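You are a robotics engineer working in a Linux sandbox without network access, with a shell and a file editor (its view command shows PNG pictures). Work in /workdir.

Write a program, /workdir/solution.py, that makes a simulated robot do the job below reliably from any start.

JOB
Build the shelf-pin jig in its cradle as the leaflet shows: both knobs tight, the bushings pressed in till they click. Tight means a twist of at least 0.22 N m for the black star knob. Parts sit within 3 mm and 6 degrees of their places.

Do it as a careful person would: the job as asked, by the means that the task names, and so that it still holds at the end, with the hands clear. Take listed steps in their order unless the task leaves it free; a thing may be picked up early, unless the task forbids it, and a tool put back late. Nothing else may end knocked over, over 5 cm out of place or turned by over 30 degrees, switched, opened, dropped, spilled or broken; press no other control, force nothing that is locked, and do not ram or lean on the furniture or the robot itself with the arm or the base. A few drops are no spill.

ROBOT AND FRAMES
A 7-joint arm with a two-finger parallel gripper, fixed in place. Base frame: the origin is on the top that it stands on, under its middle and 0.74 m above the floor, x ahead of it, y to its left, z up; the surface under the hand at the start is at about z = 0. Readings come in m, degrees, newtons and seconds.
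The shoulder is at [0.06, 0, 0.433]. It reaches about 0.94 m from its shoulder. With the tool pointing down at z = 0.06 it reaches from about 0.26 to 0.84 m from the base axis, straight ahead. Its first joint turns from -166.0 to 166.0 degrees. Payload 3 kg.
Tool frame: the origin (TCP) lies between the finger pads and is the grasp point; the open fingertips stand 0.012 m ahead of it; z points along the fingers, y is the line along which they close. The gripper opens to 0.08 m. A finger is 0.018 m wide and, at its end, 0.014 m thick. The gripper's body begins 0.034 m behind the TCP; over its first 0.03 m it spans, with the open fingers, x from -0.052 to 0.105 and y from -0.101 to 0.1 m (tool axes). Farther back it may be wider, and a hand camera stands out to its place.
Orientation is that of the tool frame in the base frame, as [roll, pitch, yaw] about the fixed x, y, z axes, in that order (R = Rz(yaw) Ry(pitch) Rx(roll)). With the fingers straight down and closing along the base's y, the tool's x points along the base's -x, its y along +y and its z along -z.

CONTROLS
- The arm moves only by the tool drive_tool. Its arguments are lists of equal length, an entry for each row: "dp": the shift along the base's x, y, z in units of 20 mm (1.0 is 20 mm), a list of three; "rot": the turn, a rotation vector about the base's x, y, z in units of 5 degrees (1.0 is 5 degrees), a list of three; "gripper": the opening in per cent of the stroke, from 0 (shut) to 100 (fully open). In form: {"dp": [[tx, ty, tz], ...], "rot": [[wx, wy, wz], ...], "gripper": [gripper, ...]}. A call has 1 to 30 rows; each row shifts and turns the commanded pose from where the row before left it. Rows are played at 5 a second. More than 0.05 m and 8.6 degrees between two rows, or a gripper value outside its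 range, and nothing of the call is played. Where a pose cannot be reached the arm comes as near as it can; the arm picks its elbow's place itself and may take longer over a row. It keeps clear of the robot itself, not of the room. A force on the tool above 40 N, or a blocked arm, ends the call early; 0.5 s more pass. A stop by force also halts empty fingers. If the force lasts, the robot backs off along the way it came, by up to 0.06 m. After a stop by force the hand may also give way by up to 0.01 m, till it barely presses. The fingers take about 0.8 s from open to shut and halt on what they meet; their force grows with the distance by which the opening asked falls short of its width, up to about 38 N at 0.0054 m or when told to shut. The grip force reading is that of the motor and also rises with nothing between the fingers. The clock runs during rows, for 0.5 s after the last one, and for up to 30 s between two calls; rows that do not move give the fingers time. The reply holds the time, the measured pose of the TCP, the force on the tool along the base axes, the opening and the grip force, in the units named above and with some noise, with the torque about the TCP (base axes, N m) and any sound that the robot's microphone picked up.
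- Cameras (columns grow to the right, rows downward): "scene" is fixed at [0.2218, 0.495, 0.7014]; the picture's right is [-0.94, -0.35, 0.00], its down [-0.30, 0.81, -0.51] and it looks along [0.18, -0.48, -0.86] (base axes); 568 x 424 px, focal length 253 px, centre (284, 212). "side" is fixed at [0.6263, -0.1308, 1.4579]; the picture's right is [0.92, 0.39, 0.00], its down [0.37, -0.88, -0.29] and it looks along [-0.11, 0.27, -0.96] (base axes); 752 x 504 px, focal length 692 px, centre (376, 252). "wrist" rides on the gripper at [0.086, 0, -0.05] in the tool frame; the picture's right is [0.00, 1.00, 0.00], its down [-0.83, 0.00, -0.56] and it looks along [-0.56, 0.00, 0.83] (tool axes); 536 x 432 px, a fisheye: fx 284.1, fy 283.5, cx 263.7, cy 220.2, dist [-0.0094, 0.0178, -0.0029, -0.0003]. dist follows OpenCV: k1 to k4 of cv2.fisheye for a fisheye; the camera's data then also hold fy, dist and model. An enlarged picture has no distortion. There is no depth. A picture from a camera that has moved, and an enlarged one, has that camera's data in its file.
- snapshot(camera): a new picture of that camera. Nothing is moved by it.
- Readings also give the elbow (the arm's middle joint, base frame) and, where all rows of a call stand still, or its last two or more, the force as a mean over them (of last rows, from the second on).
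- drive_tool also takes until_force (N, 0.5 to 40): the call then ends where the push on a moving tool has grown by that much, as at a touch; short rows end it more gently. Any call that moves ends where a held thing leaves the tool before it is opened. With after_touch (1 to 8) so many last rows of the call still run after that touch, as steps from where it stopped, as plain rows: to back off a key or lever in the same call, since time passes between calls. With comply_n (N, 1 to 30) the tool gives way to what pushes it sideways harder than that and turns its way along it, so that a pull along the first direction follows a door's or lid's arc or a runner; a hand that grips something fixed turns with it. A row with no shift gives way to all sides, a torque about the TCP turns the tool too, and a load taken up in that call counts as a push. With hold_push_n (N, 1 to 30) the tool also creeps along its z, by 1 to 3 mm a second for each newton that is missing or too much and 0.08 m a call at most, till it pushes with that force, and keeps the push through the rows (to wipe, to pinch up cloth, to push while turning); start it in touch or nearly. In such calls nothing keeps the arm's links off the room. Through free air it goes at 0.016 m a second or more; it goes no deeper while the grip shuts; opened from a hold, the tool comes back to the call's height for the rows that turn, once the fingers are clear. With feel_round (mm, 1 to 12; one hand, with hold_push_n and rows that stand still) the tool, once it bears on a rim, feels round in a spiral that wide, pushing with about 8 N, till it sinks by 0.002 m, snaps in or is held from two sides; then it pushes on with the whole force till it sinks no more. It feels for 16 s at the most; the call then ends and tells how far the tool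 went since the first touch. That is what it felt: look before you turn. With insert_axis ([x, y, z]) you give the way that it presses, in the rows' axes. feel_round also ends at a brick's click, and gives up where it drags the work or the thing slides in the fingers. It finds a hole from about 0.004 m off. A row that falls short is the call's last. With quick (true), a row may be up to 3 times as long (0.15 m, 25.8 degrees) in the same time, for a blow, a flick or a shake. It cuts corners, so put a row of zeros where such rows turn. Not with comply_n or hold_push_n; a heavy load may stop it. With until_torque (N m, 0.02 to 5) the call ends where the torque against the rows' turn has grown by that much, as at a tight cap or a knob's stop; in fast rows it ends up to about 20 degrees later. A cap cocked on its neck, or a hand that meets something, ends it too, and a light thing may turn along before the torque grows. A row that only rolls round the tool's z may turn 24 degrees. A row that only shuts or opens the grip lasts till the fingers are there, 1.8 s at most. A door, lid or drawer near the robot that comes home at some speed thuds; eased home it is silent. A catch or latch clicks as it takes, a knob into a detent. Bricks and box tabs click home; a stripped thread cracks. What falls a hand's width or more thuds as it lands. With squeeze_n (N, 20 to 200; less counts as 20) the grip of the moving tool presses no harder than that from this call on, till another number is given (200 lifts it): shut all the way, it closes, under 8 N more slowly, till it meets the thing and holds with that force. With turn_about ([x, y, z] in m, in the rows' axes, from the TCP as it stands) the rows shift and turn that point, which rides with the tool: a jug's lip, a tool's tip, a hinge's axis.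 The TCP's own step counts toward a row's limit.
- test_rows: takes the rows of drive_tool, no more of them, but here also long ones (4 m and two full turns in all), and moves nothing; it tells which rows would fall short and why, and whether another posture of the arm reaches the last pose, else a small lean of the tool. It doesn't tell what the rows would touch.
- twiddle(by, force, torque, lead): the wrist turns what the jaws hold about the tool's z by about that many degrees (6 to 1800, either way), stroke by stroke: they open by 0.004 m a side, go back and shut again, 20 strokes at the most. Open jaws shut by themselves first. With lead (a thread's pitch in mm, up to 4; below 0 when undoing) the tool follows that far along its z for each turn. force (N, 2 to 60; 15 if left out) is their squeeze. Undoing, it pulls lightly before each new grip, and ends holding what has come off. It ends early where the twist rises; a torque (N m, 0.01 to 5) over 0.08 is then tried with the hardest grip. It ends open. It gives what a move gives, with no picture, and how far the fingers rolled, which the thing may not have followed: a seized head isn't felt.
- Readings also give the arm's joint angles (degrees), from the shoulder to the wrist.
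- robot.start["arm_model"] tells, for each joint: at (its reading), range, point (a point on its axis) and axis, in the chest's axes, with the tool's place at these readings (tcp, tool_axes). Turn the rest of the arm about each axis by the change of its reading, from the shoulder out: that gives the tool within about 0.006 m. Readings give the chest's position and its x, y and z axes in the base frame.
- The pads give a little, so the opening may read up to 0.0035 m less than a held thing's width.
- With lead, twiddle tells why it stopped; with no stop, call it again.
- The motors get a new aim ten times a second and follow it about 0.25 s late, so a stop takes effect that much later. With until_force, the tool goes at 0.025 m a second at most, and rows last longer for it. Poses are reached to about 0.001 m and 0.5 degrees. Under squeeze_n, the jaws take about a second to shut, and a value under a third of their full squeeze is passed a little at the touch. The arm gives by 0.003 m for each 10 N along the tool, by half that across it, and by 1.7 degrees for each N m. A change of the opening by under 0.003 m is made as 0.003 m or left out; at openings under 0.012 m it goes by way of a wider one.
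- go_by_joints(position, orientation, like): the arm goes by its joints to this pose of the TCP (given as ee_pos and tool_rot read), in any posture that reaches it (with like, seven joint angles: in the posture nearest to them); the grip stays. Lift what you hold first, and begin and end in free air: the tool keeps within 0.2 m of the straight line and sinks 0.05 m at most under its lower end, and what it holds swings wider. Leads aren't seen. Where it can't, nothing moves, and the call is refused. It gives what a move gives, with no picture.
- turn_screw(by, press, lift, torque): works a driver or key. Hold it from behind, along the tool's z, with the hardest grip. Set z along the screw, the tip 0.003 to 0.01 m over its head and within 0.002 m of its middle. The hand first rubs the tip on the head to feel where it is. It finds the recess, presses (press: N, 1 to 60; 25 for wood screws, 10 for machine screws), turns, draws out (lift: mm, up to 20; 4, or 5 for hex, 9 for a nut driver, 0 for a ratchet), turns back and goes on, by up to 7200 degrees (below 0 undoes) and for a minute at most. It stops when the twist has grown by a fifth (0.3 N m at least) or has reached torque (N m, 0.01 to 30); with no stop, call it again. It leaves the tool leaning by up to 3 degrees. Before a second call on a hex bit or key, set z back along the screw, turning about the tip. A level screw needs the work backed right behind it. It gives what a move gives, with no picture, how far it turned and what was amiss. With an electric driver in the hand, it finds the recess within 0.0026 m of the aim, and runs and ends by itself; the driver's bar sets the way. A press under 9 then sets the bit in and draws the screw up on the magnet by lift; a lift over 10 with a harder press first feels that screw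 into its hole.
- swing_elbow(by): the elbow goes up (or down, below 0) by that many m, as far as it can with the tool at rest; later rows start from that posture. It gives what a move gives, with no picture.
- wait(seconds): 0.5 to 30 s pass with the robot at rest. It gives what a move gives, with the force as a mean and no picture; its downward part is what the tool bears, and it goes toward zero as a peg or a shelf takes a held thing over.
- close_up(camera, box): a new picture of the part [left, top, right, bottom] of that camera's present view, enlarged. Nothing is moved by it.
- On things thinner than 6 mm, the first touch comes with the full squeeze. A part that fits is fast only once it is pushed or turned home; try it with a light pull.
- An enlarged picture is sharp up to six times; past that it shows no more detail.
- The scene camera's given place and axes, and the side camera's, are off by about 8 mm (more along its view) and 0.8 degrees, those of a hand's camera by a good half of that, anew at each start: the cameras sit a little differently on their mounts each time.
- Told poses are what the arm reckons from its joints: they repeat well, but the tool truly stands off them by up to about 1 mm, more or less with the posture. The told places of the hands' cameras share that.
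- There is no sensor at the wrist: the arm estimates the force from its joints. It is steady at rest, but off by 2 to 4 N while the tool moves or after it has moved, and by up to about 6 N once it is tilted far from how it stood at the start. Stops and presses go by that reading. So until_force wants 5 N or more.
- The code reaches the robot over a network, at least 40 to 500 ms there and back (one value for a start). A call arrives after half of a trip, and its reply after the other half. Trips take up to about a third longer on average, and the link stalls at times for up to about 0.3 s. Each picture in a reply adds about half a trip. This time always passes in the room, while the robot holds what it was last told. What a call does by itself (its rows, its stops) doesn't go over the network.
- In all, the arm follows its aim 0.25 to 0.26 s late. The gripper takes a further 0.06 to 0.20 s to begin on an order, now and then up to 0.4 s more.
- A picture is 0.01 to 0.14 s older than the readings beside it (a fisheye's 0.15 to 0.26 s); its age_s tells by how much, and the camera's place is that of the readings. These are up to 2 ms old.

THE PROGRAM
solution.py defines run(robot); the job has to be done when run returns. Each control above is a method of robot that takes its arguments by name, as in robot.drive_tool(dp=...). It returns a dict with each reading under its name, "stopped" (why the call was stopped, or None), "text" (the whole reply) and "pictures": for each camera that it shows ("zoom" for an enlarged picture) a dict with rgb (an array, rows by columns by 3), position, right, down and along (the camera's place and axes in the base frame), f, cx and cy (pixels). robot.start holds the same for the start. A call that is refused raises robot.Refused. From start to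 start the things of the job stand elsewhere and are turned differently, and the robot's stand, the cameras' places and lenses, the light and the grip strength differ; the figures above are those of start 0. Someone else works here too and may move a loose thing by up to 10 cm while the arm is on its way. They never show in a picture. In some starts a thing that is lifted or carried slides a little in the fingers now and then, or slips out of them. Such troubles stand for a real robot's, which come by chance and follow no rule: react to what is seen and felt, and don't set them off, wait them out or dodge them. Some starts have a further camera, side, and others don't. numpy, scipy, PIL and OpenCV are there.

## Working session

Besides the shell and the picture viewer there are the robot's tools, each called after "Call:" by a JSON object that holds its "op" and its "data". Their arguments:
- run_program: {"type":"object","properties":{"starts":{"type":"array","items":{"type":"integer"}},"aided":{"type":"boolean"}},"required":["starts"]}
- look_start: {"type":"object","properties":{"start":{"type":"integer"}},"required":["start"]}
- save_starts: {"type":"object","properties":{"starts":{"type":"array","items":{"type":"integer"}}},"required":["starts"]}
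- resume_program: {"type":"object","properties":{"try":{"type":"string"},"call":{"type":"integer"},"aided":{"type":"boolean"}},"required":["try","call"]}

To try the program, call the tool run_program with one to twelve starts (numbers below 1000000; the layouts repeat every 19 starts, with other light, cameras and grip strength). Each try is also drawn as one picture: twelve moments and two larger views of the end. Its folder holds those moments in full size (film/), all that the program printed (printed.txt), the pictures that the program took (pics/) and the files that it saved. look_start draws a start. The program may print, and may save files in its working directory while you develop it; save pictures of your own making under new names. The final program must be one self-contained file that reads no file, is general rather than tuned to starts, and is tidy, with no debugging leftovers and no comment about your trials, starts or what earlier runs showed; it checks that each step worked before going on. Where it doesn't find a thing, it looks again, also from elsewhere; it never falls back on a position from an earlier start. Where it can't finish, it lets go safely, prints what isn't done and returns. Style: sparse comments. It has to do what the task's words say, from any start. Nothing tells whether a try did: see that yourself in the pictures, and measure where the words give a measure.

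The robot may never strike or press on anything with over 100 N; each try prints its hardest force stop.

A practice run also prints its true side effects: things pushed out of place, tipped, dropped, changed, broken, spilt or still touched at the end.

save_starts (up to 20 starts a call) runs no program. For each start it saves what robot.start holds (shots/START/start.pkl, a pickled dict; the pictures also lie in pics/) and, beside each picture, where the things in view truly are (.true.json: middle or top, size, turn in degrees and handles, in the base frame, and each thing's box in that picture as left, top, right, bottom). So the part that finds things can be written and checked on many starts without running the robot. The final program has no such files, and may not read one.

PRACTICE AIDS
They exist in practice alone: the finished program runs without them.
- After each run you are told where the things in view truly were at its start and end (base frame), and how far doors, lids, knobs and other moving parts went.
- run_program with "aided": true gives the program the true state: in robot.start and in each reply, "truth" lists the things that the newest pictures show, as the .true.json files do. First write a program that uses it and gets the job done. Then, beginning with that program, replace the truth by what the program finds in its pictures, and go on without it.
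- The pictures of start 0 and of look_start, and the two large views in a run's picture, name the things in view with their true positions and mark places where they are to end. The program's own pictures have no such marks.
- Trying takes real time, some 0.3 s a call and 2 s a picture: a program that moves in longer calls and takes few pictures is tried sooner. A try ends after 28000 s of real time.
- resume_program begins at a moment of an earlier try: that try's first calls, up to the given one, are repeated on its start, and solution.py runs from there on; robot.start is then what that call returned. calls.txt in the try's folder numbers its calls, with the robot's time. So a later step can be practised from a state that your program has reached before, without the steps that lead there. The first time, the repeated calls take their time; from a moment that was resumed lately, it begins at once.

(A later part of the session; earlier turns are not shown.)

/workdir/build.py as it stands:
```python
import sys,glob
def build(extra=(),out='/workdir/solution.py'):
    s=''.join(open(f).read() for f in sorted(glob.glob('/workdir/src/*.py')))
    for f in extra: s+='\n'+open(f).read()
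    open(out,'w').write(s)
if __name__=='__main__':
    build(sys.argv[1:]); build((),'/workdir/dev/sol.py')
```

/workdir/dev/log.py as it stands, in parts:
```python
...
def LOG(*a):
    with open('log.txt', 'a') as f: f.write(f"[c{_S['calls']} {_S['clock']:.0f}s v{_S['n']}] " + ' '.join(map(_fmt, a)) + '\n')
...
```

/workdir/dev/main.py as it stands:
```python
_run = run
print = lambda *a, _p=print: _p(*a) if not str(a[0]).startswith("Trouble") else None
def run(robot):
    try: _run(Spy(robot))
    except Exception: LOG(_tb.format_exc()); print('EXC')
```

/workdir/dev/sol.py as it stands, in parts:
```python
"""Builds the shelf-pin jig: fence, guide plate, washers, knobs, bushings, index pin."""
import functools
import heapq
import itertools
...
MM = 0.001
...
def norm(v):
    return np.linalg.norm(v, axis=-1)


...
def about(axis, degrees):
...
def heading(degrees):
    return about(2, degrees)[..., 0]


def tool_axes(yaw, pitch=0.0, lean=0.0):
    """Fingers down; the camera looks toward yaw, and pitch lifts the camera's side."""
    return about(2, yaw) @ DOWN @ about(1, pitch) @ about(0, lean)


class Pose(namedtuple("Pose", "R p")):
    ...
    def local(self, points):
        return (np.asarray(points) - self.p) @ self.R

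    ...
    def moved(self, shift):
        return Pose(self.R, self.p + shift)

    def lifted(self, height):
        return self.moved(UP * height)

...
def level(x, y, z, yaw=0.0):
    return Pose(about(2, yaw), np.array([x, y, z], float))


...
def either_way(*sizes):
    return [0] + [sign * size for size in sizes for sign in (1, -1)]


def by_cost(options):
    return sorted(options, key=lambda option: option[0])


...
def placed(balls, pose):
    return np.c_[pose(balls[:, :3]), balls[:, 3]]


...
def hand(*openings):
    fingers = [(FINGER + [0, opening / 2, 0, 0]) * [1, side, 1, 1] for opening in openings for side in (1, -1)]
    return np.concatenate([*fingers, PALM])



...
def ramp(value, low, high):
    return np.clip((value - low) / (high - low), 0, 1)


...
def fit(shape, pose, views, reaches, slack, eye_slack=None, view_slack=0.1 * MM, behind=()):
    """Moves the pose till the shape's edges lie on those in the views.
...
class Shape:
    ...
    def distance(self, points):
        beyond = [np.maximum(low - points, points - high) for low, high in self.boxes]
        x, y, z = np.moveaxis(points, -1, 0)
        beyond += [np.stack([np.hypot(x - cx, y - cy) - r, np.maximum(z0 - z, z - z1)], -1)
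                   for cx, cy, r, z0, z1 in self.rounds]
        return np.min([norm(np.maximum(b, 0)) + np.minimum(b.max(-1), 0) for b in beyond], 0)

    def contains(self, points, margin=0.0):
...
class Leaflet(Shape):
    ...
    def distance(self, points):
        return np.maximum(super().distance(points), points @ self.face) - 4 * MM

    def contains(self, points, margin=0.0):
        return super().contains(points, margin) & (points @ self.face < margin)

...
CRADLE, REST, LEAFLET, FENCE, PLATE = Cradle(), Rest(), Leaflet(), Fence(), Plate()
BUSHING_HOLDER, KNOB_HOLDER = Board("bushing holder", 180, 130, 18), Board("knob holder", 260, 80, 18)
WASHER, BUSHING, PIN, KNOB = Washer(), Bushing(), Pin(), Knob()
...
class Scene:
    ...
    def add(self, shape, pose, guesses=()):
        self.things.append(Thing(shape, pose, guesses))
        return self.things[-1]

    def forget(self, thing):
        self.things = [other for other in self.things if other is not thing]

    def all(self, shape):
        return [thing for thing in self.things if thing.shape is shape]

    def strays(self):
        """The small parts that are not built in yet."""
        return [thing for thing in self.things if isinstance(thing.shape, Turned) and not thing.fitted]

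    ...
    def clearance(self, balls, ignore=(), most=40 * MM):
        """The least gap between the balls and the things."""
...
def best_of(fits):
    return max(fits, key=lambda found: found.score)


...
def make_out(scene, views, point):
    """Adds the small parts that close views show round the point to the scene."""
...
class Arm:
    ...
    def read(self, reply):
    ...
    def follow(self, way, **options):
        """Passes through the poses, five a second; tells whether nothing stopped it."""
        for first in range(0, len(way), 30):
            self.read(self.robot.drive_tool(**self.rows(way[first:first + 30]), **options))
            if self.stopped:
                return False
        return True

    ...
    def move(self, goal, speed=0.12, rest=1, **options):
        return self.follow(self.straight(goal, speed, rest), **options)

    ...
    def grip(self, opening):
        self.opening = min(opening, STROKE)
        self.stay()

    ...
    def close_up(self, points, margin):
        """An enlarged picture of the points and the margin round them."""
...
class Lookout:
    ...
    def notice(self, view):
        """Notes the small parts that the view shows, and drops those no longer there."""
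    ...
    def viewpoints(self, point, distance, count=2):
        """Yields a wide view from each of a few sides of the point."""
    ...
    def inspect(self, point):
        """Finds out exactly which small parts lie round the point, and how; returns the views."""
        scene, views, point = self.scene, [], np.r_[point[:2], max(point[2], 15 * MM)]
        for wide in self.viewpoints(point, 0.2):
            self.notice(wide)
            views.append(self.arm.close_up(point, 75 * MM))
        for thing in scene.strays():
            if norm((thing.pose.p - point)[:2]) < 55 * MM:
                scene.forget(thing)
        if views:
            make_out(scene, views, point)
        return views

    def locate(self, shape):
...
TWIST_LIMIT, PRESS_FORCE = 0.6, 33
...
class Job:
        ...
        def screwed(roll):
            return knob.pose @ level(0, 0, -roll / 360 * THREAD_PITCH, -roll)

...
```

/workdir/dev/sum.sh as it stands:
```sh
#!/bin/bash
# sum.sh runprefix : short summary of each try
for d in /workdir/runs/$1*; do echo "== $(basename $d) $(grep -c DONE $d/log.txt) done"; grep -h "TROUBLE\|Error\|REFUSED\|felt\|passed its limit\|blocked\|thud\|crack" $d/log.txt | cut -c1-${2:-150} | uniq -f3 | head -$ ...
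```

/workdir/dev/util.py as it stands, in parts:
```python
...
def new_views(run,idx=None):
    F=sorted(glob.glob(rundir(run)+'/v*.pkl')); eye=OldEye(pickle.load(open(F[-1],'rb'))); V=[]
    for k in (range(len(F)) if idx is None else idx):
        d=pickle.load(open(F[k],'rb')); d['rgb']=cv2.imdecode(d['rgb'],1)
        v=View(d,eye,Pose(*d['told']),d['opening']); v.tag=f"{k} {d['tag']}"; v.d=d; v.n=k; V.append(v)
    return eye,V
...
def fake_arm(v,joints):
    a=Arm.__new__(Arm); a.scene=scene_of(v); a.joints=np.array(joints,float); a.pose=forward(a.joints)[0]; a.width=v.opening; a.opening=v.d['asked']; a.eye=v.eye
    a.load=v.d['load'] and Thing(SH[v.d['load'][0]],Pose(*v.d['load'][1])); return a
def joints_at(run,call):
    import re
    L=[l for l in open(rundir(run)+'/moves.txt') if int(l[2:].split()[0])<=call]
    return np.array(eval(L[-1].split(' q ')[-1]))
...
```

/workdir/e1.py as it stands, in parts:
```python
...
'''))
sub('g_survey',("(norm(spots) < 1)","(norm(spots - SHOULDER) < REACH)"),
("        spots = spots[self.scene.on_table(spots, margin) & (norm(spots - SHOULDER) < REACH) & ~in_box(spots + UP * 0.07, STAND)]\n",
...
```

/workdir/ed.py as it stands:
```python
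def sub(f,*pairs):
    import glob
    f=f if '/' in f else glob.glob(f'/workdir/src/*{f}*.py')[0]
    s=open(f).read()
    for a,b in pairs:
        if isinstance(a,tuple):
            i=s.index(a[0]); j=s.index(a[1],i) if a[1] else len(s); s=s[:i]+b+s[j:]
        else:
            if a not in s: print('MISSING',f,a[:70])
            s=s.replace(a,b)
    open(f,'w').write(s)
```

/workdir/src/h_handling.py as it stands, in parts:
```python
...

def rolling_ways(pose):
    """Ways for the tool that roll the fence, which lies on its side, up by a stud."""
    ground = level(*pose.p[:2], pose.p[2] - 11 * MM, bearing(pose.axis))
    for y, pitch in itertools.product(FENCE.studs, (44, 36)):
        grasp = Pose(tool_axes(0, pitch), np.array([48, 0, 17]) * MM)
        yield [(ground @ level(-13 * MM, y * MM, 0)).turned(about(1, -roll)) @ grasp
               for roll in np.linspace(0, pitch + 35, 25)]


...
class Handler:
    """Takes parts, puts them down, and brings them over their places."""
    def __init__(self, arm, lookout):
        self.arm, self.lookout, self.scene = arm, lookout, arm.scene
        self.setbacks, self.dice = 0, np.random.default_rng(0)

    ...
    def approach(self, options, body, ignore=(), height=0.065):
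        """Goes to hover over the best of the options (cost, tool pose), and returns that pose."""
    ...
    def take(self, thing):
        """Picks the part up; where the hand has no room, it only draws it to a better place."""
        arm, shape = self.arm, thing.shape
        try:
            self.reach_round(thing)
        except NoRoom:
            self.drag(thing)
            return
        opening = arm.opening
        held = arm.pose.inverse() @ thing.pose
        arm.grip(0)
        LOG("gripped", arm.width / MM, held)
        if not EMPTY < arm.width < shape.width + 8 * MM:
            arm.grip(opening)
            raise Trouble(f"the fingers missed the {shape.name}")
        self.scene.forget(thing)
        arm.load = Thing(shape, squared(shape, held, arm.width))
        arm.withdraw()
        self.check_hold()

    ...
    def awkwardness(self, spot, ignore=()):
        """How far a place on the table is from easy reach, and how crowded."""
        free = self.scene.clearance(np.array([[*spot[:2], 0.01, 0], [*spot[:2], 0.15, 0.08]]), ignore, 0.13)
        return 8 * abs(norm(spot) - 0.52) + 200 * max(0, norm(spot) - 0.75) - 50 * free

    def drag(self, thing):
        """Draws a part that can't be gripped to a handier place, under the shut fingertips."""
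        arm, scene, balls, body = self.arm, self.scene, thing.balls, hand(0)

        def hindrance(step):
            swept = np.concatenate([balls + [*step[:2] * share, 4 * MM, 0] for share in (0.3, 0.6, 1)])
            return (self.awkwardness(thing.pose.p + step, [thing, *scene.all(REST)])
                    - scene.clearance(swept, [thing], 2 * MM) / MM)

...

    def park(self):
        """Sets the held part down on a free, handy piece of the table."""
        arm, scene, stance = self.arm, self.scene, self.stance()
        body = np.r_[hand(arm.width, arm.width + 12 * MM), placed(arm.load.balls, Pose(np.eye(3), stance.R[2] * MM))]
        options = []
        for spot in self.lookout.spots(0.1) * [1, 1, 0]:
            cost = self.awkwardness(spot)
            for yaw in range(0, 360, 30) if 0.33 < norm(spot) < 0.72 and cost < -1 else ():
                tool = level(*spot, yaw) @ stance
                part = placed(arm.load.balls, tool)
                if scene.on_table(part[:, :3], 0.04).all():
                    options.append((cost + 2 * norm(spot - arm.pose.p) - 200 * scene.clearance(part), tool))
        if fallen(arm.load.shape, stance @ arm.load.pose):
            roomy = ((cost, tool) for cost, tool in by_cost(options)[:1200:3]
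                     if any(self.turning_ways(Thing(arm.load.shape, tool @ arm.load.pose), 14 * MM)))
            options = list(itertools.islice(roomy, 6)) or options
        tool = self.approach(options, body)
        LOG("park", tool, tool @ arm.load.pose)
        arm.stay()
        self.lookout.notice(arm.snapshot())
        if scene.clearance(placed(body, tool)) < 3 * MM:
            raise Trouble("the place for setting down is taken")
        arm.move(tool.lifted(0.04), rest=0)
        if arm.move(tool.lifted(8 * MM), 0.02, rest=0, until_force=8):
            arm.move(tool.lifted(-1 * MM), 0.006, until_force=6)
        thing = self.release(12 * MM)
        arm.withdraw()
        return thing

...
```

```bash
cd /workdir; cp -r src src_037; python3 - <<'EOF'
from ed import sub
sub('g_survey',
('''        scene, views, point = self.scene, [], np.r_[point[:2], max(point[2], 15 * MM)]
        for wide in self.viewpoints(point, 0.2):
            self.notice(wide)
            views.append(self.arm.close_up(point, 75 * MM))
''','''        scene, wide, close, point = self.scene, [], [], np.r_[point[:2], max(point[2], 15 * MM)]
        for view in self.viewpoints(point, 0.2):
            self.notice(view)
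            wide.append(view)
            close.append(self.arm.close_up(point, 75 * MM))
        for holder in scene.beside(point, (BUSHING_HOLDER, KNOB_HOLDER), 60 * MM):
            found = best_of(fit(holder.shape, holder.pose @ level(x, y, 0), wide + close, [24, 10, 4, 2],
                                [20, 20, 0, 0, 0, 4], view_slack=0.4 * MM)
                            for x, y in itertools.product(either_way(25 * MM), repeat=2))
            if found.score > 0.75:
                LOG("  refit", holder.shape, (found.pose.p - holder.pose.p) / MM, found)
                holder.pose = found.pose
'''),
('''        if views:
            make_out(scene, views, point)
        return views
''','''        if close:
            make_out(scene, close, point)
        return close
'''))
EOF
grep -n "def on_plate" -B8 -A3 src/*.py | head -30; grep -n "self.fitted = False" src/*.py; grep -n "def stroke(" -A16 src/i_job.py; grep -h "landed\|stroke" runs/036*/log.txt | grep -A1 landed | head -12
```

```text
src/e_scene.py-59-
src/e_scene.py-60-    def strays(self):
src/e_scene.py-61-        """The small parts that are not built in yet."""
src/e_scene.py-62-        return [thing for thing in self.things if isinstance(thing.shape, Turned) and not thing.fitted]
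src/e_scene.py-63-
src/e_scene.py-64-    def on_table(self, points, margin=0.0):
src/e_scene.py-65-        return in_box(self.walls.pose.local(points)[..., :2], self.walls.shape.top, -margin)
src/e_scene.py-66-
src/e_scene.py:67:    def on_plate(self, thing):
src/e_scene.py-68-        return any(PLATE.contains(plate.pose.local(thing.pose.p) * [1, 1, 0.2], 5 * MM) for plate in self.all(PLATE))
src/e_scene.py-69-
src/e_scene.py-70-    def clearance(self, balls, ignore=(), most=40 * MM):
src/e_scene.py:32:        self.fitted = False
268:    def stroke(self, knob, tool, degrees, push=0.0):
269-        """Turns the gripped knob by one stroke and lets go; tells whether its twist stopped the arm."""
270-        arm, grasp = self.arm, knob.pose.inverse() @ tool
271-
272-        def screwed(roll):
273-            return knob.pose @ level(0, 0, -roll / 360 * THREAD_PITCH, -roll)
274-
275-        before = arm.twist
276-        arm.follow([screwed(roll).lifted(-push) @ grasp for roll in range(6, degrees + 1, 6)], until_torque=TWIST_LIMIT)
277-        roll, stalled = (tool.yaw - arm.pose.yaw + 10) % 360 - 10, "torque" in arm.stopped
278-        LOG("  stroke", roll, before, arm.twist, arm.width / MM, arm.joints[6], stalled)
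279-        knob.pose = screwed(roll)
280-        arm.grip(KNOB.width + 12 * MM)
281-        return stalled
282-
283-    def start_knob(self, seat):
284-        """Sets a knob on the stud and turns it into the thread."""
[c315 421s v84]   landed [-0.05  0.17  7.54]
[c316 428s v84]   stroke 179.8 0.01 0.05 33.1 9.8 False
--
[c428 659s v108]   landed [-0.09  0.21  7.9 ]
[c429 665s v108]   stroke 179.9 -0.04 0 33.3 9.6 False
--
[c276 326s v81]   landed [-0.37  0.17  7.88]
[c277 333s v81]   stroke 180.2 0.08 -0.1 33.4 -0.5 False
--
[c385 557s v105]   landed [-0.28 -0.23  7.8 ]
[c386 564s v105]   stroke 179.8 0.18 0.04 33.4 -29.4 False
--
```

```bash
cd /workdir; python3 - <<'EOF'
from ed import sub
sub('e_scene',
('''    def on_table(self, points, margin=0.0):''','''    def beside(self, point, shapes, reach):
        return [thing for thing in self.things
                if thing.shape in shapes and thing.shape.distance(thing.pose.local(point)) < reach]

    def on_table(self, points, margin=0.0):'''))
sub('i_job',
('''        arm.follow([screwed(roll).lifted(-push) @ grasp for roll in range(6, degrees + 1, 6)], until_torque=TWIST_LIMIT)
''','''        arm.follow([screwed(roll).lifted(-push * ramp(roll, 0, 48)) @ grasp for roll in range(6, degrees + 1, 6)],
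                   until_torque=TWIST_LIMIT)
'''))
s=open('src/h_handling.py').read()
a=s.index('    def drag(self, thing):'); b=s.index('    def park(self):')
s=s[:a]+'''    def make_room(self, thing):
        """Slides a holder that hems the part in a little aside, once; else draws the part to a handier place."""
        scene, point = self.scene, thing.pose.p
        for holder in [] if self.nudged else scene.beside(point, [BUSHING_HOLDER], 35 * MM):
            with contextlib.suppress(NoRoom):
                self.nudged = True
                self.drag(holder, 20 * MM, lambda shift: -200 * holder.shape.distance(holder.pose.local(point - shift)))
                return
        self.drag(thing, 35 * MM, lambda shift: self.awkwardness(point + shift, [thing, *scene.all(REST)]))

    def drag(self, thing, length, drawback):
        """Slides the thing under the shut fingertips, the free way with the least drawback."""
        arm, scene, body = self.arm, self.scene, hand(0)

        def hindrance(step):
            swept = np.concatenate([thing.balls + [*step[:2] * share, 4 * MM, 0] for share in (0.3, 0.6, 1)])
            return drawback(step) - scene.clearance(swept, [thing], 2 * MM) / MM

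        def gap(tool):
            return scene.clearance(placed(body, tool), [thing], 3 * MM) / MM

        def free_shifts(tool):
            return [(cost, shift) for cost, shift in shifts if cost < shifts[0][0] + 1 and gap(tool.moved(shift)) > 2]

        shifts = by_cost((hindrance(shift), shift) for shift in length * heading(np.arange(0, 360, 15)))
        options = [(cost + 5 * extra - gap(tool.moved(shift).lifted(-8 * MM)), tool)
                   for cost, tool in touches(thing) for extra, shift in free_shifts(tool)[:1]]
        arm.grip(0)
        tool = self.approach(options, body, [thing])
        shift = free_shifts(tool)[0][1]
        LOG("drag", thing, shift / MM, tool, arm.joints)
        arm.move(tool.moved(-8 * MM * tool.axis), 0.025, until_force=9)
        arm.move(tool.moved(8 * MM * tool.axis), 0.003, until_force=6)
        arm.move(arm.pose.moved(shift), 0.012, hold_push_n=8, insert_axis=[0, 0, -1])
        thing.pose = thing.pose.moved(shift / 2)

'''+s[b:]
open('src/h_handling.py','w').write(s)
sub('h_handling',
('''            self.drag(thing)
            return
''','''            self.make_room(thing)
            return
'''),
('''"""Picks the part up; where the hand has no room, it only draws it to a better place."""''','''"""Picks the part up; where the hand has no room, it only makes some."""'''),
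('''        self.setbacks, self.dice = 0, np.random.default_rng(0)''','''        self.setbacks, self.nudged, self.dice = 0, False, np.random.default_rng(0)'''),
('''def rolling_ways(pose):''','''def touches(thing):
    """Ways (cost, tool pose) to set the shut fingertips on top of a thing."""
    small, balls = isinstance(thing.shape, Turned), thing.balls
    for x, y in itertools.product(either_way(40, 75), either_way(18)):
        if x == y == 0 or not small and thing.shape.contains(np.array([x, y, 1]) * MM):
            point = thing.pose([x * MM, y * MM, 0])
            point[2] = balls[norm(balls[:, :2] - point[:2]) < 20 * MM, 2].max()
            for yaw, pitch in itertools.product(range(0, 360, 15), (0, -25, 20, 33, 45)):
                axes = tool_axes(yaw, pitch)
                for across in either_way(7) if small else [0]:
                    yield ((abs(x) + abs(y) + abs(pitch) + 3 * abs(across)) / 20,
                           Pose(axes, point - axes @ [-9 * np.sign(pitch), across, 12] * MM))


def rolling_ways(pose):'''))
sub('a_geometry',('import functools\n','import contextlib\nimport functools\n'))
EOF
cd dev; cat > t_nudge2.py <<'EOF'
from util import *
import time
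def test(run,vi,call,setup):
    eye,V=new_views(run,[vi]); v=V[0]
    arm=fake_arm(v,joints_at(run,call)); sc=arm.scene
    arm.travel=lambda *a,**k: True; arm.can_follow=lambda *a: True; arm.grip=lambda *a:None; arm.move=lambda *a,**k:True
    H=Handler(arm,None); th=setup(sc,H); t0=time.time()
    try: H.make_room(th)
    except NoRoom: print('no room')
    print('  t',time.time()-t0)
def bush(pose,nudged):
    def f(sc,H):
        for t in sc.strays():
            if norm(t.pose.p-[0.074,0.249,0])<0.05: sc.forget(t)
        H.nudged=nudged
        return sc.add(BUSHING,pose)
    return f
test('038_start3025',179,745,bush(level(0.0735,0.2491,0.011,0),False))
test('038_start3025',179,745,bush(level(0.0735,0.2491,0.011,0),True))
test('038_start3025',179,745,bush(Pose(about(1,90),np.array([0.083,0.225,0.010])),True))
test('038_start3025',179,745,bush(Pose(about(1,90),np.array([0.083,0.225,0.010])),False))
EOF
python3 t_nudge2.py; grep -l "drag guide" ../runs/03[4-6]*/log.txt
```

```text
drag bushing holder [159.71 185.48   0.  ] yaw 89.48 tilt 0.0 [20.  0.  0.] [158.7  185.48  32.97] yaw 180.00 tilt 147.0@180 [ 108.9   20.5  -33.4  154.1 -133.1  -14.   -89.1]
  t 9.89054560661316
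drag bushing [ 73.5 249.1  11. ] yaw 0.00 tilt 0.0 [ 0. 35.  0.] [ 73.5  248.09  36.97] yaw -90.00 tilt 147.0@-90 [ 108.9   20.5  -33.4  154.1 -133.1  -14.   -89.1]
  t 2.2371394634246826
drag bushing [ 83. 225.  10.] yaw 0.00 tilt 90.0@0 [-9.06 33.81  0.  ] [ 76.   227.12  34.85] yaw -90.00 tilt 135.0@-90 [ 108.9   20.5  -33.4  154.1 -133.1  -14.   -89.1]
  t 2.978721857070923
drag bushing holder [159.71 185.48   0.  ] yaw 89.48 tilt 0.0 [20.  0.  0.] [158.7  185.48  32.97] yaw 180.00 tilt 147.0@180 [ 108.9   20.5  -33.4  154.1 -133.1  -14.   -89.1]
  t 9.860780954360962
../runs/034_start40/log.txt
../runs/034_start48/log.txt
../runs/036_start2005/log.txt
../runs/036_start2016/log.txt
```

```bash
cd /workdir; python3 final.py; python3 build.py dev/log.py dev/main.py
```

```text
UNUSED run
LOCAL edges {'camera'}
LOCAL hides {'camera'}
LOCAL matches {'score'}
2249 lines
```

Call:
{"op": "run_program", "data": {"starts": [3994,4013,4032,4051,4070,4089,3992,4000]}}

```text
start 3994: the program ran to its end; ended at 694 s after 297 calls; force stops 3, the hardest at 51 N; side effects: none; picture: runs/039_start3994/film.png
truly, at the start (base frame, m): studded maple fence middle [0.441, 0.286, 0.027], turned -13.0 degrees; blue guide plate middle [0.84, 0.154, 0.018], turned 98.0 degrees; red index pin middle [0.302, 0.091, 0.018], turned -149.0 degrees; white nylon washer middle [0.697, 0.245, 0.029], turned 0.0 degrees; white nylon washer middle [0.696, 0.3, 0.029], turned 0.0 degrees; steel drill bushing middle [0.074, 0.249, 0.011], turned 149.0 degrees; steel drill bushing middle [0.438, 0.125, 0.011], turned -39.0 degrees; steel drill bushing middle [0.237, -0.05, 0.011], turned -99.0 degrees; steel drill bushing middle [0.151, 0.299, 0.011], turned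 63.0 degrees; steel drill bushing middle [0.397, 0.36, 0.011], turned 163.0 degrees; black star knob middle [0.602, 0.108, 0.011], turned 15.0 degrees; black star knob middle [0.612, 0.161, 0.013], turned -52.0 degrees; jig leaflet middle [0.429, 0.499, 0.133], turned -4.0 degrees; bushing holder middle [0.159, 0.186, 0.009], turned -1.0 degrees
truly, at the end (base frame, m): studded maple fence middle [0.509, -0.014, 0.027], turned 150.0 degrees; blue guide plate middle [0.84, 0.154, 0.018], turned 98.0 degrees; red index pin middle [0.302, 0.091, 0.018], turned -149.0 degrees; white nylon washer middle [0.697, 0.245, 0.029], turned 0.0 degrees; white nylon washer middle [0.696, 0.3, 0.029], turned 0.0 degrees; steel drill bushing middle [0.074, 0.249, 0.011], turned 149.0 degrees; steel drill bushing middle [0.438, 0.125, 0.011], turned -39.0 degrees; steel drill bushing middle [0.237, -0.05, 0.011], turned -99.0 degrees; steel drill bushing middle [0.151, 0.299, 0.011], turned 63.0 degrees; steel drill bushing middle [0.397, 0.36, 0.011], turned 163.0 degrees; black star knob middle [0.602, 0.108, 0.011], turned 15.0 degrees; black star knob middle [0.612, 0.161, 0.013], turned -52.0 degrees; knob holder middle [0.697, 0.2, 0.017], turned 0.0 degrees
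Not done: fence, guide plate, washer 1, washer 2, knob 1, knob 2, bushing 1, click 1, bushing 2, click 2, bushing 3, click 3, bushing 4, click 4, bushing 5, click 5, index pin.

start 4013: the program ran to its end; ended at 1651 s after 913 calls; force stops 1, the hardest at 50 N; side effects: none; picture: runs/039_start4013/film.png
truly, at the start (base frame, m): studded maple fence middle [0.44, 0.286, 0.027], turned -13.0 degrees; blue guide plate middle [0.84, 0.154, 0.018], turned 98.0 degrees; red index pin middle [0.302, 0.091, 0.018], turned -149.0 degrees; white nylon washer middle [0.697, 0.246, 0.029], turned 0.0 degrees; white nylon washer middle [0.696, 0.301, 0.029], turned 0.0 degrees; steel drill bushing middle [0.074, 0.249, 0.011], turned 149.0 degrees; steel drill bushing middle [0.437, 0.125, 0.011], turned -39.0 degrees; steel drill bushing middle [0.237, -0.05, 0.011], turned -99.0 degrees; steel drill bushing middle [0.151, 0.299, 0.011], turned 63.0 degrees; steel drill bushing middle [0.397, 0.36, 0.011], turned 163.0 degrees; black star knob middle [0.602, 0.109, 0.011], turned 15.0 degrees; black star knob middle [0.612, 0.161, 0.013], turned -52.0 degrees; knob holder middle [0.697, 0.201, 0.017], turned 0.0 degrees; bushing holder middle [0.159, 0.186, 0.009], turned -1.0 degrees; jig leaflet middle [0.429, 0.499, 0.133], turned -4.0 degrees
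truly, at the end (base frame, m): studded maple fence middle [0.428, 0.201, 0.039], turned 0.0 degrees; blue guide plate middle [0.428, 0.184, 0.044], turned 0.0 degrees; red index pin middle [0.508, 0.167, 0.055], turned -75.0 degrees; white nylon washer middle [0.546, 0.201, 0.053], turned -31.0 degrees; white nylon washer middle [0.31, 0.202, 0.053], turned -9.0 degrees; steel drill bushing middle [0.444, 0.167, 0.049], turned 147.0 degrees; steel drill bushing middle [0.38, 0.167, 0.049], turned -102.0 degrees; steel drill bushing middle [0.412, 0.167, 0.049], turned 95.0 degrees; steel drill bushing middle [0.476, 0.166, 0.049], turned 84.0 degrees; steel drill bushing middle [0.348, 0.167, 0.049], turned 59.0 degrees; black star knob middle [0.309, 0.202, 0.067], turned -163.0 degrees; black star knob middle [0.547, 0.199, 0.067], turned -82.0 degrees; knob holder middle [0.697, 0.201, 0.017], turned 1.0 degrees; jig leaflet middle [0.429, 0.499, 0.133], turned -4.0 degrees; plate rest middle [0.84, 0.154, 0.006], turned 8.0 degrees
The jig is built.

start 4032: the program ran to its end; ended at 2001 s after 1146 calls; force stops 4, the hardest at 46 N; side effects: none; picture: runs/039_start4032/film.png
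truly, at the start (base frame, m): studded maple fence middle [0.44, 0.286, 0.027], turned -13.0 degrees; blue guide plate middle [0.84, 0.154, 0.018], turned 98.0 degrees; red index pin middle [0.302, 0.091, 0.018], turned -149.0 degrees; white nylon washer middle [0.697, 0.246, 0.029], turned 0.0 degrees; white nylon washer middle [0.696, 0.301, 0.029], turned 0.0 degrees; steel drill bushing middle [0.074, 0.249, 0.011], turned 149.0 degrees; steel drill bushing middle [0.437, 0.125, 0.011], turned -39.0 degrees; steel drill bushing middle [0.237, -0.05, 0.011], turned -99.0 degrees; steel drill bushing middle [0.151, 0.299, 0.011], turned 63.0 degrees; steel drill bushing middle [0.397, 0.36, 0.011], turned 163.0 degrees; black star knob middle [0.602, 0.109, 0.011], turned 15.0 degrees; black star knob middle [0.612, 0.161, 0.013], turned -52.0 degrees
truly, at the end (base frame, m): studded maple fence middle [0.429, 0.201, 0.039], turned 0.0 degrees; blue guide plate middle [0.428, 0.183, 0.044], turned 0.0 degrees; red index pin middle [0.509, 0.166, 0.055], turned -165.0 degrees; white nylon washer middle [0.311, 0.202, 0.053], turned -86.0 degrees; white nylon washer middle [0.546, 0.2, 0.053], turned 13.0 degrees; steel drill bushing middle [0.476, 0.166, 0.049], turned -143.0 degrees; steel drill bushing middle [0.444, 0.166, 0.049], turned 55.0 degrees; steel drill bushing middle [0.412, 0.166, 0.049], turned 98.0 degrees; steel drill bushing middle [0.38, 0.167, 0.049], turned -50.0 degrees; steel drill bushing middle [0.348, 0.167, 0.049], turned 151.0 degrees; black star knob middle [0.546, 0.201, 0.067], turned 136.0 degrees; black star knob middle [0.312, 0.202, 0.067], turned -5.0 degrees; knob holder middle [0.697, 0.201, 0.017], turned 0.0 degrees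; jig leaflet middle [0.429, 0.499, 0.133], turned -4.0 degrees; plate rest middle [0.84, 0.154, 0.006], turned 8.0 degrees
The jig is built.

start 4051: the program ran to its end; ended at 1407 s after 869 calls; force stops 1, the hardest at 41 N; side effects: none; picture: runs/039_start4051/film.png
truly, at the start (base frame, m): studded maple fence middle [0.44, 0.286, 0.027], turned -13.0 degrees; blue guide plate middle [0.84, 0.154, 0.018], turned 98.0 degrees; red index pin middle [0.302, 0.091, 0.018], turned -149.0 degrees; white nylon washer middle [0.697, 0.246, 0.029], turned 0.0 degrees; white nylon washer middle [0.696, 0.301, 0.029], turned 0.0 degrees; steel drill bushing middle [0.074, 0.249, 0.011], turned 149.0 degrees; steel drill bushing middle [0.437, 0.125, 0.011], turned -39.0 degrees; steel drill bushing middle [0.237, -0.05, 0.011], turned -99.0 degrees; steel drill bushing middle [0.151, 0.299, 0.011], turned 63.0 degrees; steel drill bushing middle [0.397, 0.36, 0.011], turned 163.0 degrees; black star knob middle [0.602, 0.109, 0.011], turned 15.0 degrees; black star knob middle [0.612, 0.161, 0.013], turned -52.0 degrees; jig leaflet middle [0.429, 0.499, 0.133], turned -4.0 degrees; knob holder middle [0.697, 0.201, 0.017], turned 0.0 degrees; bushing holder middle [0.159, 0.186, 0.009], turned -1.0 degrees
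truly, at the end (base frame, m): studded maple fence middle [0.429, 0.201, 0.039], turned 0.0 degrees; blue guide plate middle [0.429, 0.184, 0.044], turned 0.0 degrees; red index pin middle [0.509, 0.166, 0.055], turned 170.0 degrees; white nylon washer middle [0.311, 0.202, 0.053], turned -16.0 degrees; white nylon washer middle [0.547, 0.201, 0.053], turned -30.0 degrees; steel drill bushing middle [0.445, 0.167, 0.049], turned -145.0 degrees; steel drill bushing middle [0.349, 0.168, 0.049], turned -34.0 degrees; steel drill bushing middle [0.477, 0.167, 0.049], turned 82.0 degrees; steel drill bushing middle [0.381, 0.167, 0.049], turned -40.0 degrees; steel drill bushing middle [0.413, 0.167, 0.049], turned 85.0 degrees; black star knob middle [0.31, 0.202, 0.067], turned 175.0 degrees; black star knob middle [0.548, 0.199, 0.067], turned -68.0 degrees; knob holder middle [0.697, 0.201, 0.017], turned 0.0 degrees; jig leaflet middle [0.429, 0.499, 0.133], turned -4.0 degrees; bushing holder middle [0.169, 0.187, 0.009], turned -1.0 degrees; plate rest middle [0.84, 0.154, 0.006], turned 8.0 degrees
The jig is built.

start 4070: the program ran to its end; ended at 1566 s after 893 calls; force stops 0; side effects: none; picture: runs/039_start4070/film.png
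truly, at the start (base frame, m): studded maple fence middle [0.44, 0.286, 0.027], turned -13.0 degrees; blue guide plate middle [0.84, 0.154, 0.018], turned 98.0 degrees; red index pin middle [0.302, 0.091, 0.018], turned -149.0 degrees; white nylon washer middle [0.697, 0.246, 0.029], turned 0.0 degrees; white nylon washer middle [0.696, 0.301, 0.029], turned 0.0 degrees; steel drill bushing middle [0.074, 0.249, 0.011], turned 149.0 degrees; steel drill bushing middle [0.437, 0.125, 0.011], turned -39.0 degrees; steel drill bushing middle [0.237, -0.05, 0.011], turned -99.0 degrees; steel drill bushing middle [0.151, 0.299, 0.011], turned 63.0 degrees; steel drill bushing middle [0.397, 0.36, 0.011], turned 163.0 degrees; black star knob middle [0.602, 0.109, 0.011], turned 15.0 degrees; black star knob middle [0.612, 0.161, 0.013], turned -52.0 degrees; knob holder middle [0.697, 0.201, 0.017], turned 0.0 degrees
truly, at the end (base frame, m): studded maple fence middle [0.429, 0.201, 0.039], turned -1.0 degrees; blue guide plate middle [0.428, 0.183, 0.044], turned 0.0 degrees; red index pin middle [0.508, 0.166, 0.055], turned 0.0 degrees; white nylon washer middle [0.546, 0.2, 0.053], turned -15.0 degrees; white nylon washer middle [0.311, 0.202, 0.053], turned -80.0 degrees; steel drill bushing middle [0.476, 0.166, 0.049], turned -164.0 degrees; steel drill bushing middle [0.444, 0.166, 0.049], turned -90.0 degrees; steel drill bushing middle [0.38, 0.167, 0.049], turned 88.0 degrees; steel drill bushing middle [0.412, 0.167, 0.049], turned -27.0 degrees; steel drill bushing middle [0.348, 0.167, 0.049], turned 145.0 degrees; black star knob middle [0.546, 0.201, 0.067], turned 128.0 degrees; black star knob middle [0.312, 0.202, 0.067], turned 22.0 degrees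; knob holder middle [0.697, 0.201, 0.017], turned 0.0 degrees; jig leaflet middle [0.429, 0.499, 0.133], turned -4.0 degrees; plate rest middle [0.84, 0.154, 0.006], turned 8.0 degrees
The jig is built.

start 4089: the program ran to its end; ended at 2163 s after 1572 calls; force stops 3, the hardest at 48 N; side effects: pin jig bushing on the floor; picture: runs/039_start4089/film.png
truly, at the start (base frame, m): studded maple fence middle [0.44, 0.286, 0.027], turned -13.0 degrees; blue guide plate middle [0.84, 0.154, 0.018], turned 98.0 degrees; red index pin middle [0.302, 0.091, 0.018], turned -149.0 degrees; white nylon washer middle [0.697, 0.246, 0.029], turned 0.0 degrees; white nylon washer middle [0.696, 0.301, 0.029], turned 0.0 degrees; steel drill bushing middle [0.074, 0.249, 0.011], turned 149.0 degrees; steel drill bushing middle [0.437, 0.125, 0.011], turned -39.0 degrees; steel drill bushing middle [0.237, -0.05, 0.011], turned -99.0 degrees; steel drill bushing middle [0.151, 0.299, 0.011], turned 63.0 degrees; steel drill bushing middle [0.397, 0.36, 0.011], turned 163.0 degrees; black star knob middle [0.602, 0.109, 0.011], turned 15.0 degrees; black star knob middle [0.612, 0.161, 0.013], turned -52.0 degrees; jig leaflet middle [0.429, 0.499, 0.133], turned -4.0 degrees; bushing holder middle [0.159, 0.186, 0.009], turned -1.0 degrees
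truly, at the end (base frame, m): studded maple fence middle [0.429, 0.202, 0.039], turned -1.0 degrees; blue guide plate middle [0.43, 0.184, 0.044], turned 0.0 degrees; red index pin middle [0.302, 0.091, 0.018], turned -149.0 degrees; white nylon washer middle [0.312, 0.203, 0.053], turned -82.0 degrees; white nylon washer middle [0.546, 0.201, 0.053], turned -16.0 degrees; steel drill bushing middle [0.414, 0.167, 0.049], turned 42.0 degrees; steel drill bushing middle [0.382, 0.168, 0.049], turned 83.0 degrees; steel drill bushing middle [0.35, 0.168, 0.049], turned -26.0 degrees; steel drill bushing middle [0.446, 0.167, 0.049], turned 103.0 degrees; black star knob middle [0.546, 0.201, 0.067], turned 170.0 degrees; black star knob middle [0.312, 0.203, 0.067], turned 30.0 degrees; knob holder middle [0.697, 0.201, 0.017], turned 0.0 degrees; jig leaflet middle [0.429, 0.499, 0.133], turned -4.0 degrees; plate rest middle [0.84, 0.154, 0.006], turned 8.0 degrees
Not done: bushing 5, click 5, index pin.

start 3992: the program ran to its end; ended at 1133 s after 786 calls; force stops 0; side effects: none; picture: runs/039_start3992/film.png
truly, at the start (base frame, m): studded maple fence middle [0.389, 0.401, 0.027], turned 5.0 degrees; blue guide plate middle [0.781, 0.387, 0.018], turned 117.0 degrees; red index pin middle [0.434, 0.207, 0.018], turned 44.0 degrees; white nylon washer middle [0.619, 0.356, 0.029], turned -2.0 degrees; white nylon washer middle [0.622, 0.411, 0.029], turned -2.0 degrees; steel drill bushing middle [0.279, 0.103, 0.011], turned 160.0 degrees; steel drill bushing middle [0.409, 0.251, 0.011], turned -164.0 degrees; steel drill bushing middle [0.236, 0.139, 0.011], turned 22.0 degrees; steel drill bushing middle [-0.002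, 0.308, 0.011], turned 106.0 degrees; steel drill bushing middle [0.2, 0.402, 0.011], turned -139.0 degrees; black star knob middle [0.404, 0.477, 0.011], turned 136.0 degrees; black star knob middle [0.517, 0.473, 0.011], turned 81.0 degrees; bushing holder middle [0.132, 0.278, 0.009], turned 6.0 degrees; jig leaflet middle [0.338, 0.626, 0.133], turned 5.0 degrees
truly, at the end (base frame, m): studded maple fence middle [0.399, 0.324, 0.039], turned 6.0 degrees; blue guide plate middle [0.402, 0.306, 0.044], turned 6.0 degrees; red index pin middle [0.483, 0.299, 0.055], turned 110.0 degrees; white nylon washer middle [0.282, 0.312, 0.053], turned -17.0 degrees; white nylon washer middle [0.516, 0.337, 0.053], turned 5.0 degrees; steel drill bushing middle [0.419, 0.291, 0.049], turned -94.0 degrees; steel drill bushing middle [0.324, 0.281, 0.049], turned 118.0 degrees; steel drill bushing middle [0.356, 0.284, 0.049], turned 180.0 degrees; steel drill bushing middle [0.451, 0.295, 0.049], turned 4.0 degrees; steel drill bushing middle [0.388, 0.288, 0.049], turned -162.0 degrees; black star knob middle [0.515, 0.338, 0.067], turned 132.0 degrees; black star knob middle [0.281, 0.313, 0.067], turned 124.0 degrees; knob holder middle [0.618, 0.311, 0.017], turned -2.0 degrees; jig leaflet middle [0.338, 0.626, 0.133], turned 5.0 degrees; plate rest middle [0.781, 0.387, 0.006], turned 27.0 degrees
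The jig is built.

start 4000: the program ran to its end; ended at 1250 s after 866 calls; force stops 0; side effects: none; picture: runs/039_start4000/film.png
truly, at the start (base frame, m): studded maple fence middle [0.389, -0.377, 0.027], turned -88.0 degrees; blue guide plate middle [0.279, -0.788, 0.018], turned 19.0 degrees; red index pin middle [0.414, -0.162, 0.018], turned 98.0 degrees; white nylon washer middle [0.302, -0.649, 0.029], turned -93.0 degrees; white nylon washer middle [0.357, -0.652, 0.029], turned -93.0 degrees; steel drill bushing middle [0.43, -0.212, 0.011], turned -64.0 degrees; steel drill bushing middle [0.077, -0.205, 0.011], turned -91.0 degrees; steel drill bushing middle [0.459, -0.485, 0.011], turned -28.0 degrees; steel drill bushing middle [0.271, -0.235, 0.011], turned 45.0 degrees; steel drill bushing middle [0.433, -0.058, 0.011], turned 156.0 degrees; black star knob middle [0.178, -0.513, 0.011], turned 14.0 degrees; black star knob middle [0.306, -0.353, 0.023], turned 153.0 degrees; bushing holder middle [0.28, -0.148, 0.009], turned -85.0 degrees; jig leaflet middle [0.633, -0.436, 0.133], turned -93.0 degrees
truly, at the end (base frame, m): studded maple fence middle [0.32, -0.416, 0.039], turned -85.0 degrees; blue guide plate middle [0.303, -0.418, 0.044], turned -85.0 degrees; red index pin middle [0.293, -0.499, 0.055], turned 135.0 degrees; white nylon washer middle [0.31, -0.298, 0.053], turned -96.0 degrees; white nylon washer middle [0.33, -0.532, 0.053], turned -85.0 degrees; steel drill bushing middle [0.282, -0.372, 0.049], turned -52.0 degrees; steel drill bushing middle [0.29, -0.467, 0.049], turned 85.0 degrees; steel drill bushing middle [0.284, -0.403, 0.049], turned -71.0 degrees; steel drill bushing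 middle [0.279, -0.34, 0.049], turned 46.0 degrees; steel drill bushing middle [0.287, -0.435, 0.049], turned 157.0 degrees; black star knob middle [0.332, -0.533, 0.067], turned 15.0 degrees; black star knob middle [0.309, -0.298, 0.067], turned 175.0 degrees; knob holder middle [0.257, -0.647, 0.017], turned -93.0 degrees; plate rest middle [0.278, -0.788, 0.006], turned -71.0 degrees; jig leaflet middle [0.633, -0.436, 0.133], turned -93.0 degrees
The jig is built.
```

```bash
cd /workdir; dev/sum.sh 039 130; grep -h "\] drag" runs/039*/log.txt | cut -c1-150; grep -h "refit" runs/039*/log.txt | awk -F'[][]' '{split($4,a," "); if (a[1]*a[1]+a[2]*a[2]>9) print}' | cut -c1-140
```

```text
== 039_start3992 18 done
== 039_start3994 1 done
[c78 136s v24]   felt [ 0.12  1.88 23.6 ]
[c79 152s v24]   felt [-2.09 -2.7  23.7 ]
[c79 152s v24] TROUBLE the fence did not go in
[c87 160s v25]    drive_tool  [429.3 163.6  58.2] F [0.6 0.4 0.2] w 21.8 stopped in row 4: the force on the tool passed its limit 
[c89 179s v25]   felt [-0.41  1.72 24.55]
[c90 195s v25]   felt [-3.3  -3.1  24.45]
[c90 195s v25] TROUBLE the fence did not go in
[c137 273s v33]   felt [ 0.96  2.5  23.5 ]
[c138 290s v33]   felt [-1.03 -2.21 22.  ]
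[c138 290s v33] TROUBLE the fence did not go in
[c147 303s v34]    drive_tool {'until_force': 7} [428.3 163.9  53.2] F [ 2.3  1.9 -0.5] w 22.1 stopped in row 3: the force on the 
[c148 320s v34]   felt [-1.64  1.35 23.2 ]
== 039_start4000 18 done
[c660 1011s v162]    go_by_joints  [ 104.5 -389.3  159. ] F [-0.1  1.5  0. ] w 0 the held thing left the tool; the commanded pose 
[c660 1011s v162] TROUBLE the bushing slipped out of the fingers
== 039_start4013 18 done
[c596 1121s v144]    drive_tool {'until_force': 33} [347.8 167.1  72.7] F [-2.2  2.4 -0.5] w 0 stopped in row 10: the force on the
[c657 1208s v160] TROUBLE the bushing is not where it was
== 039_start4032 18 done
[c107 180s v33] TROUBLE the guide plate slipped out of the fingers
[c157 250s v49] TROUBLE the guide plate does not sit right
[c336 513s v96]    drive_tool {'until_torque': 0.6} [310.2 203.1  85.7] F [-0.1  1.5 -3.1] w 33.2 stopped in row 8: the force on t
[c684 1247s v170]    drive_tool {'until_force': 33} [379.7 166.9  72.5] F [0.3 0.3 1.4] w 8.7 stopped in row 11: the force on the 
[c778 1392s v190]    drive_tool {'until_force': 33} [444.7 166.3  72.7] F [ 1.8  1.9 -0.1] w 0 stopped in row 11: the force on the
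[c817 1496s v198]    drive_tool {'until_force': 6} [ 73.8 248.7  36.8] F [ 2.   1.8 -0.7] w 3.4 stopped in row 14: the force on th
[c845 1547s v204]    go_by_joints  [200.8 363.8 249.8] F [ 4.2  2.1 -0.8] w 0 the held thing left the tool; the commanded pose is 
[c845 1547s v204] TROUBLE the bushing slipped out of the fingers
== 039_start4051 18 done
[c566 957s v138]    drive_tool {'until_force': 33} [346.9 167.1  72.4] F [ 0.9 -0.9  2.2] w 0 stopped in row 10: the force on the 
[c602 1000s v147]   felt [ 0.54  0.45 -1.42]
== 039_start4070 18 done
[c73 129s v23]   felt [-1.51  0.57  1.87]
== 039_start4089 15 done
[c61 90s v20] TROUBLE the fence slipped out of the fingers
[c312 378s v85]    drive_tool {'until_torque': 0.6} [310.5 201.3  85.7] F [ 0.9 -1.3 -1.5] w 33 stopped in row 9: the force on the
[c613 947s v152]    drive_tool {'until_force': 33} [347.7 167.6  72.6] F [-0.7  0.2  2.3] w 0 stopped in row 10: the force on the 
[c708 1069s v172]    drive_tool {'until_force': 33} [413.3 166.5  72.8] F [0.  0.2 1.5] w 0 stopped in row 11: the force on the to
[c831 1272s v200]    go_by_joints  [518.8 -19.2  99.8] F [-0.2 -0.2  1.5] w 0 the held thing left the tool; the commanded pose is 
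[c831 1272s v200] TROUBLE the bushing slipped out of the fingers
[c832 1274s v200]    drive_tool  [520.5 -16.6 101.2] F [-0.9  0.6  2.4] w 32  [heard: thud, thud]
[c906 1358s v226] TROUBLE no bushing was found
[c92 129s v30] drag guide plate [781.31 387.45  19.14] yaw 116.91 tilt 0.6 [-30.31 -17.5    0.  ] [784.39 387.45  40.  ] yaw 180.00 tilt 155.0@0 [ 36.
[c132 182s v40] drag guide plate [ 279.04 -788.34   18.68] yaw 19.58 tilt 0.8 [-30.31  17.5    0.  ] [ 279.04 -791.42   39.6 ] yaw 90.00 tilt 155.0@-9
[c736 1366s v178] drag bushing holder [158.71 186.14   0.  ] yaw 89.34 tilt 0.0 [20.  0.  0.] [175.73 185.67  32.97] yaw -165.00 tilt 147.0@-165 [ 49.
[c795 1439s v194] drag bushing holder [158.66 185.89   0.  ] yaw 89.44 tilt 0.0 [20.  0.  0.] [157.65 185.89  32.97] yaw 180.00 tilt 147.0@180 [ 46.7 
[c815 1489s v198] drag bushing [ 73.76 249.21  10.35] yaw -46.14 tilt 0.3 [ 0. 35.  0.] [ 73.76 248.2   36.37] yaw -90.00 tilt 147.0@-90 [ 85.5  24.3 
[c675 1119s v162] drag bushing holder [158.74 185.     0.  ] yaw 89.40 tilt 0.0 [20.  0.  0.] [175.76 184.55  32.97] yaw -165.00 tilt 147.0@-165 [ 48.
[c759 1356s v181] drag bushing holder [158.53 185.99   0.  ] yaw 89.67 tilt 0.0 [20.  0.  0.] [175.55 185.62  32.97] yaw -165.00 tilt 147.0@-165 [ 49.
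[c779 1172s v190] drag bushing holder [158.83 185.61   0.  ] yaw 89.51 tilt 0.0 [20.  0.  0.] [157.82 185.61  32.97] yaw 180.00 tilt 147.0@180 [ 47.  
[c799 1217s v194] drag bushing [ 73.8  248.99  10.49] yaw -35.76 tilt 0.5 [ 0. 35.  0.] [ 73.8  247.98  36.52] yaw -90.00 tilt 147.0@-90 [ 91.2  24.3 
[c809 1463s v198]   refit bushing holder [-7.55  0.06  0.  ] [161.12 185.95   0.  ] yaw 89.41 tilt 0.0 score 0.93
[c793 1193s v194]   refit bushing holder [-8.02  0.13  0.  ] [160.81 185.73   0.  ] yaw 89.50 tilt 0.0 score 0.94
```

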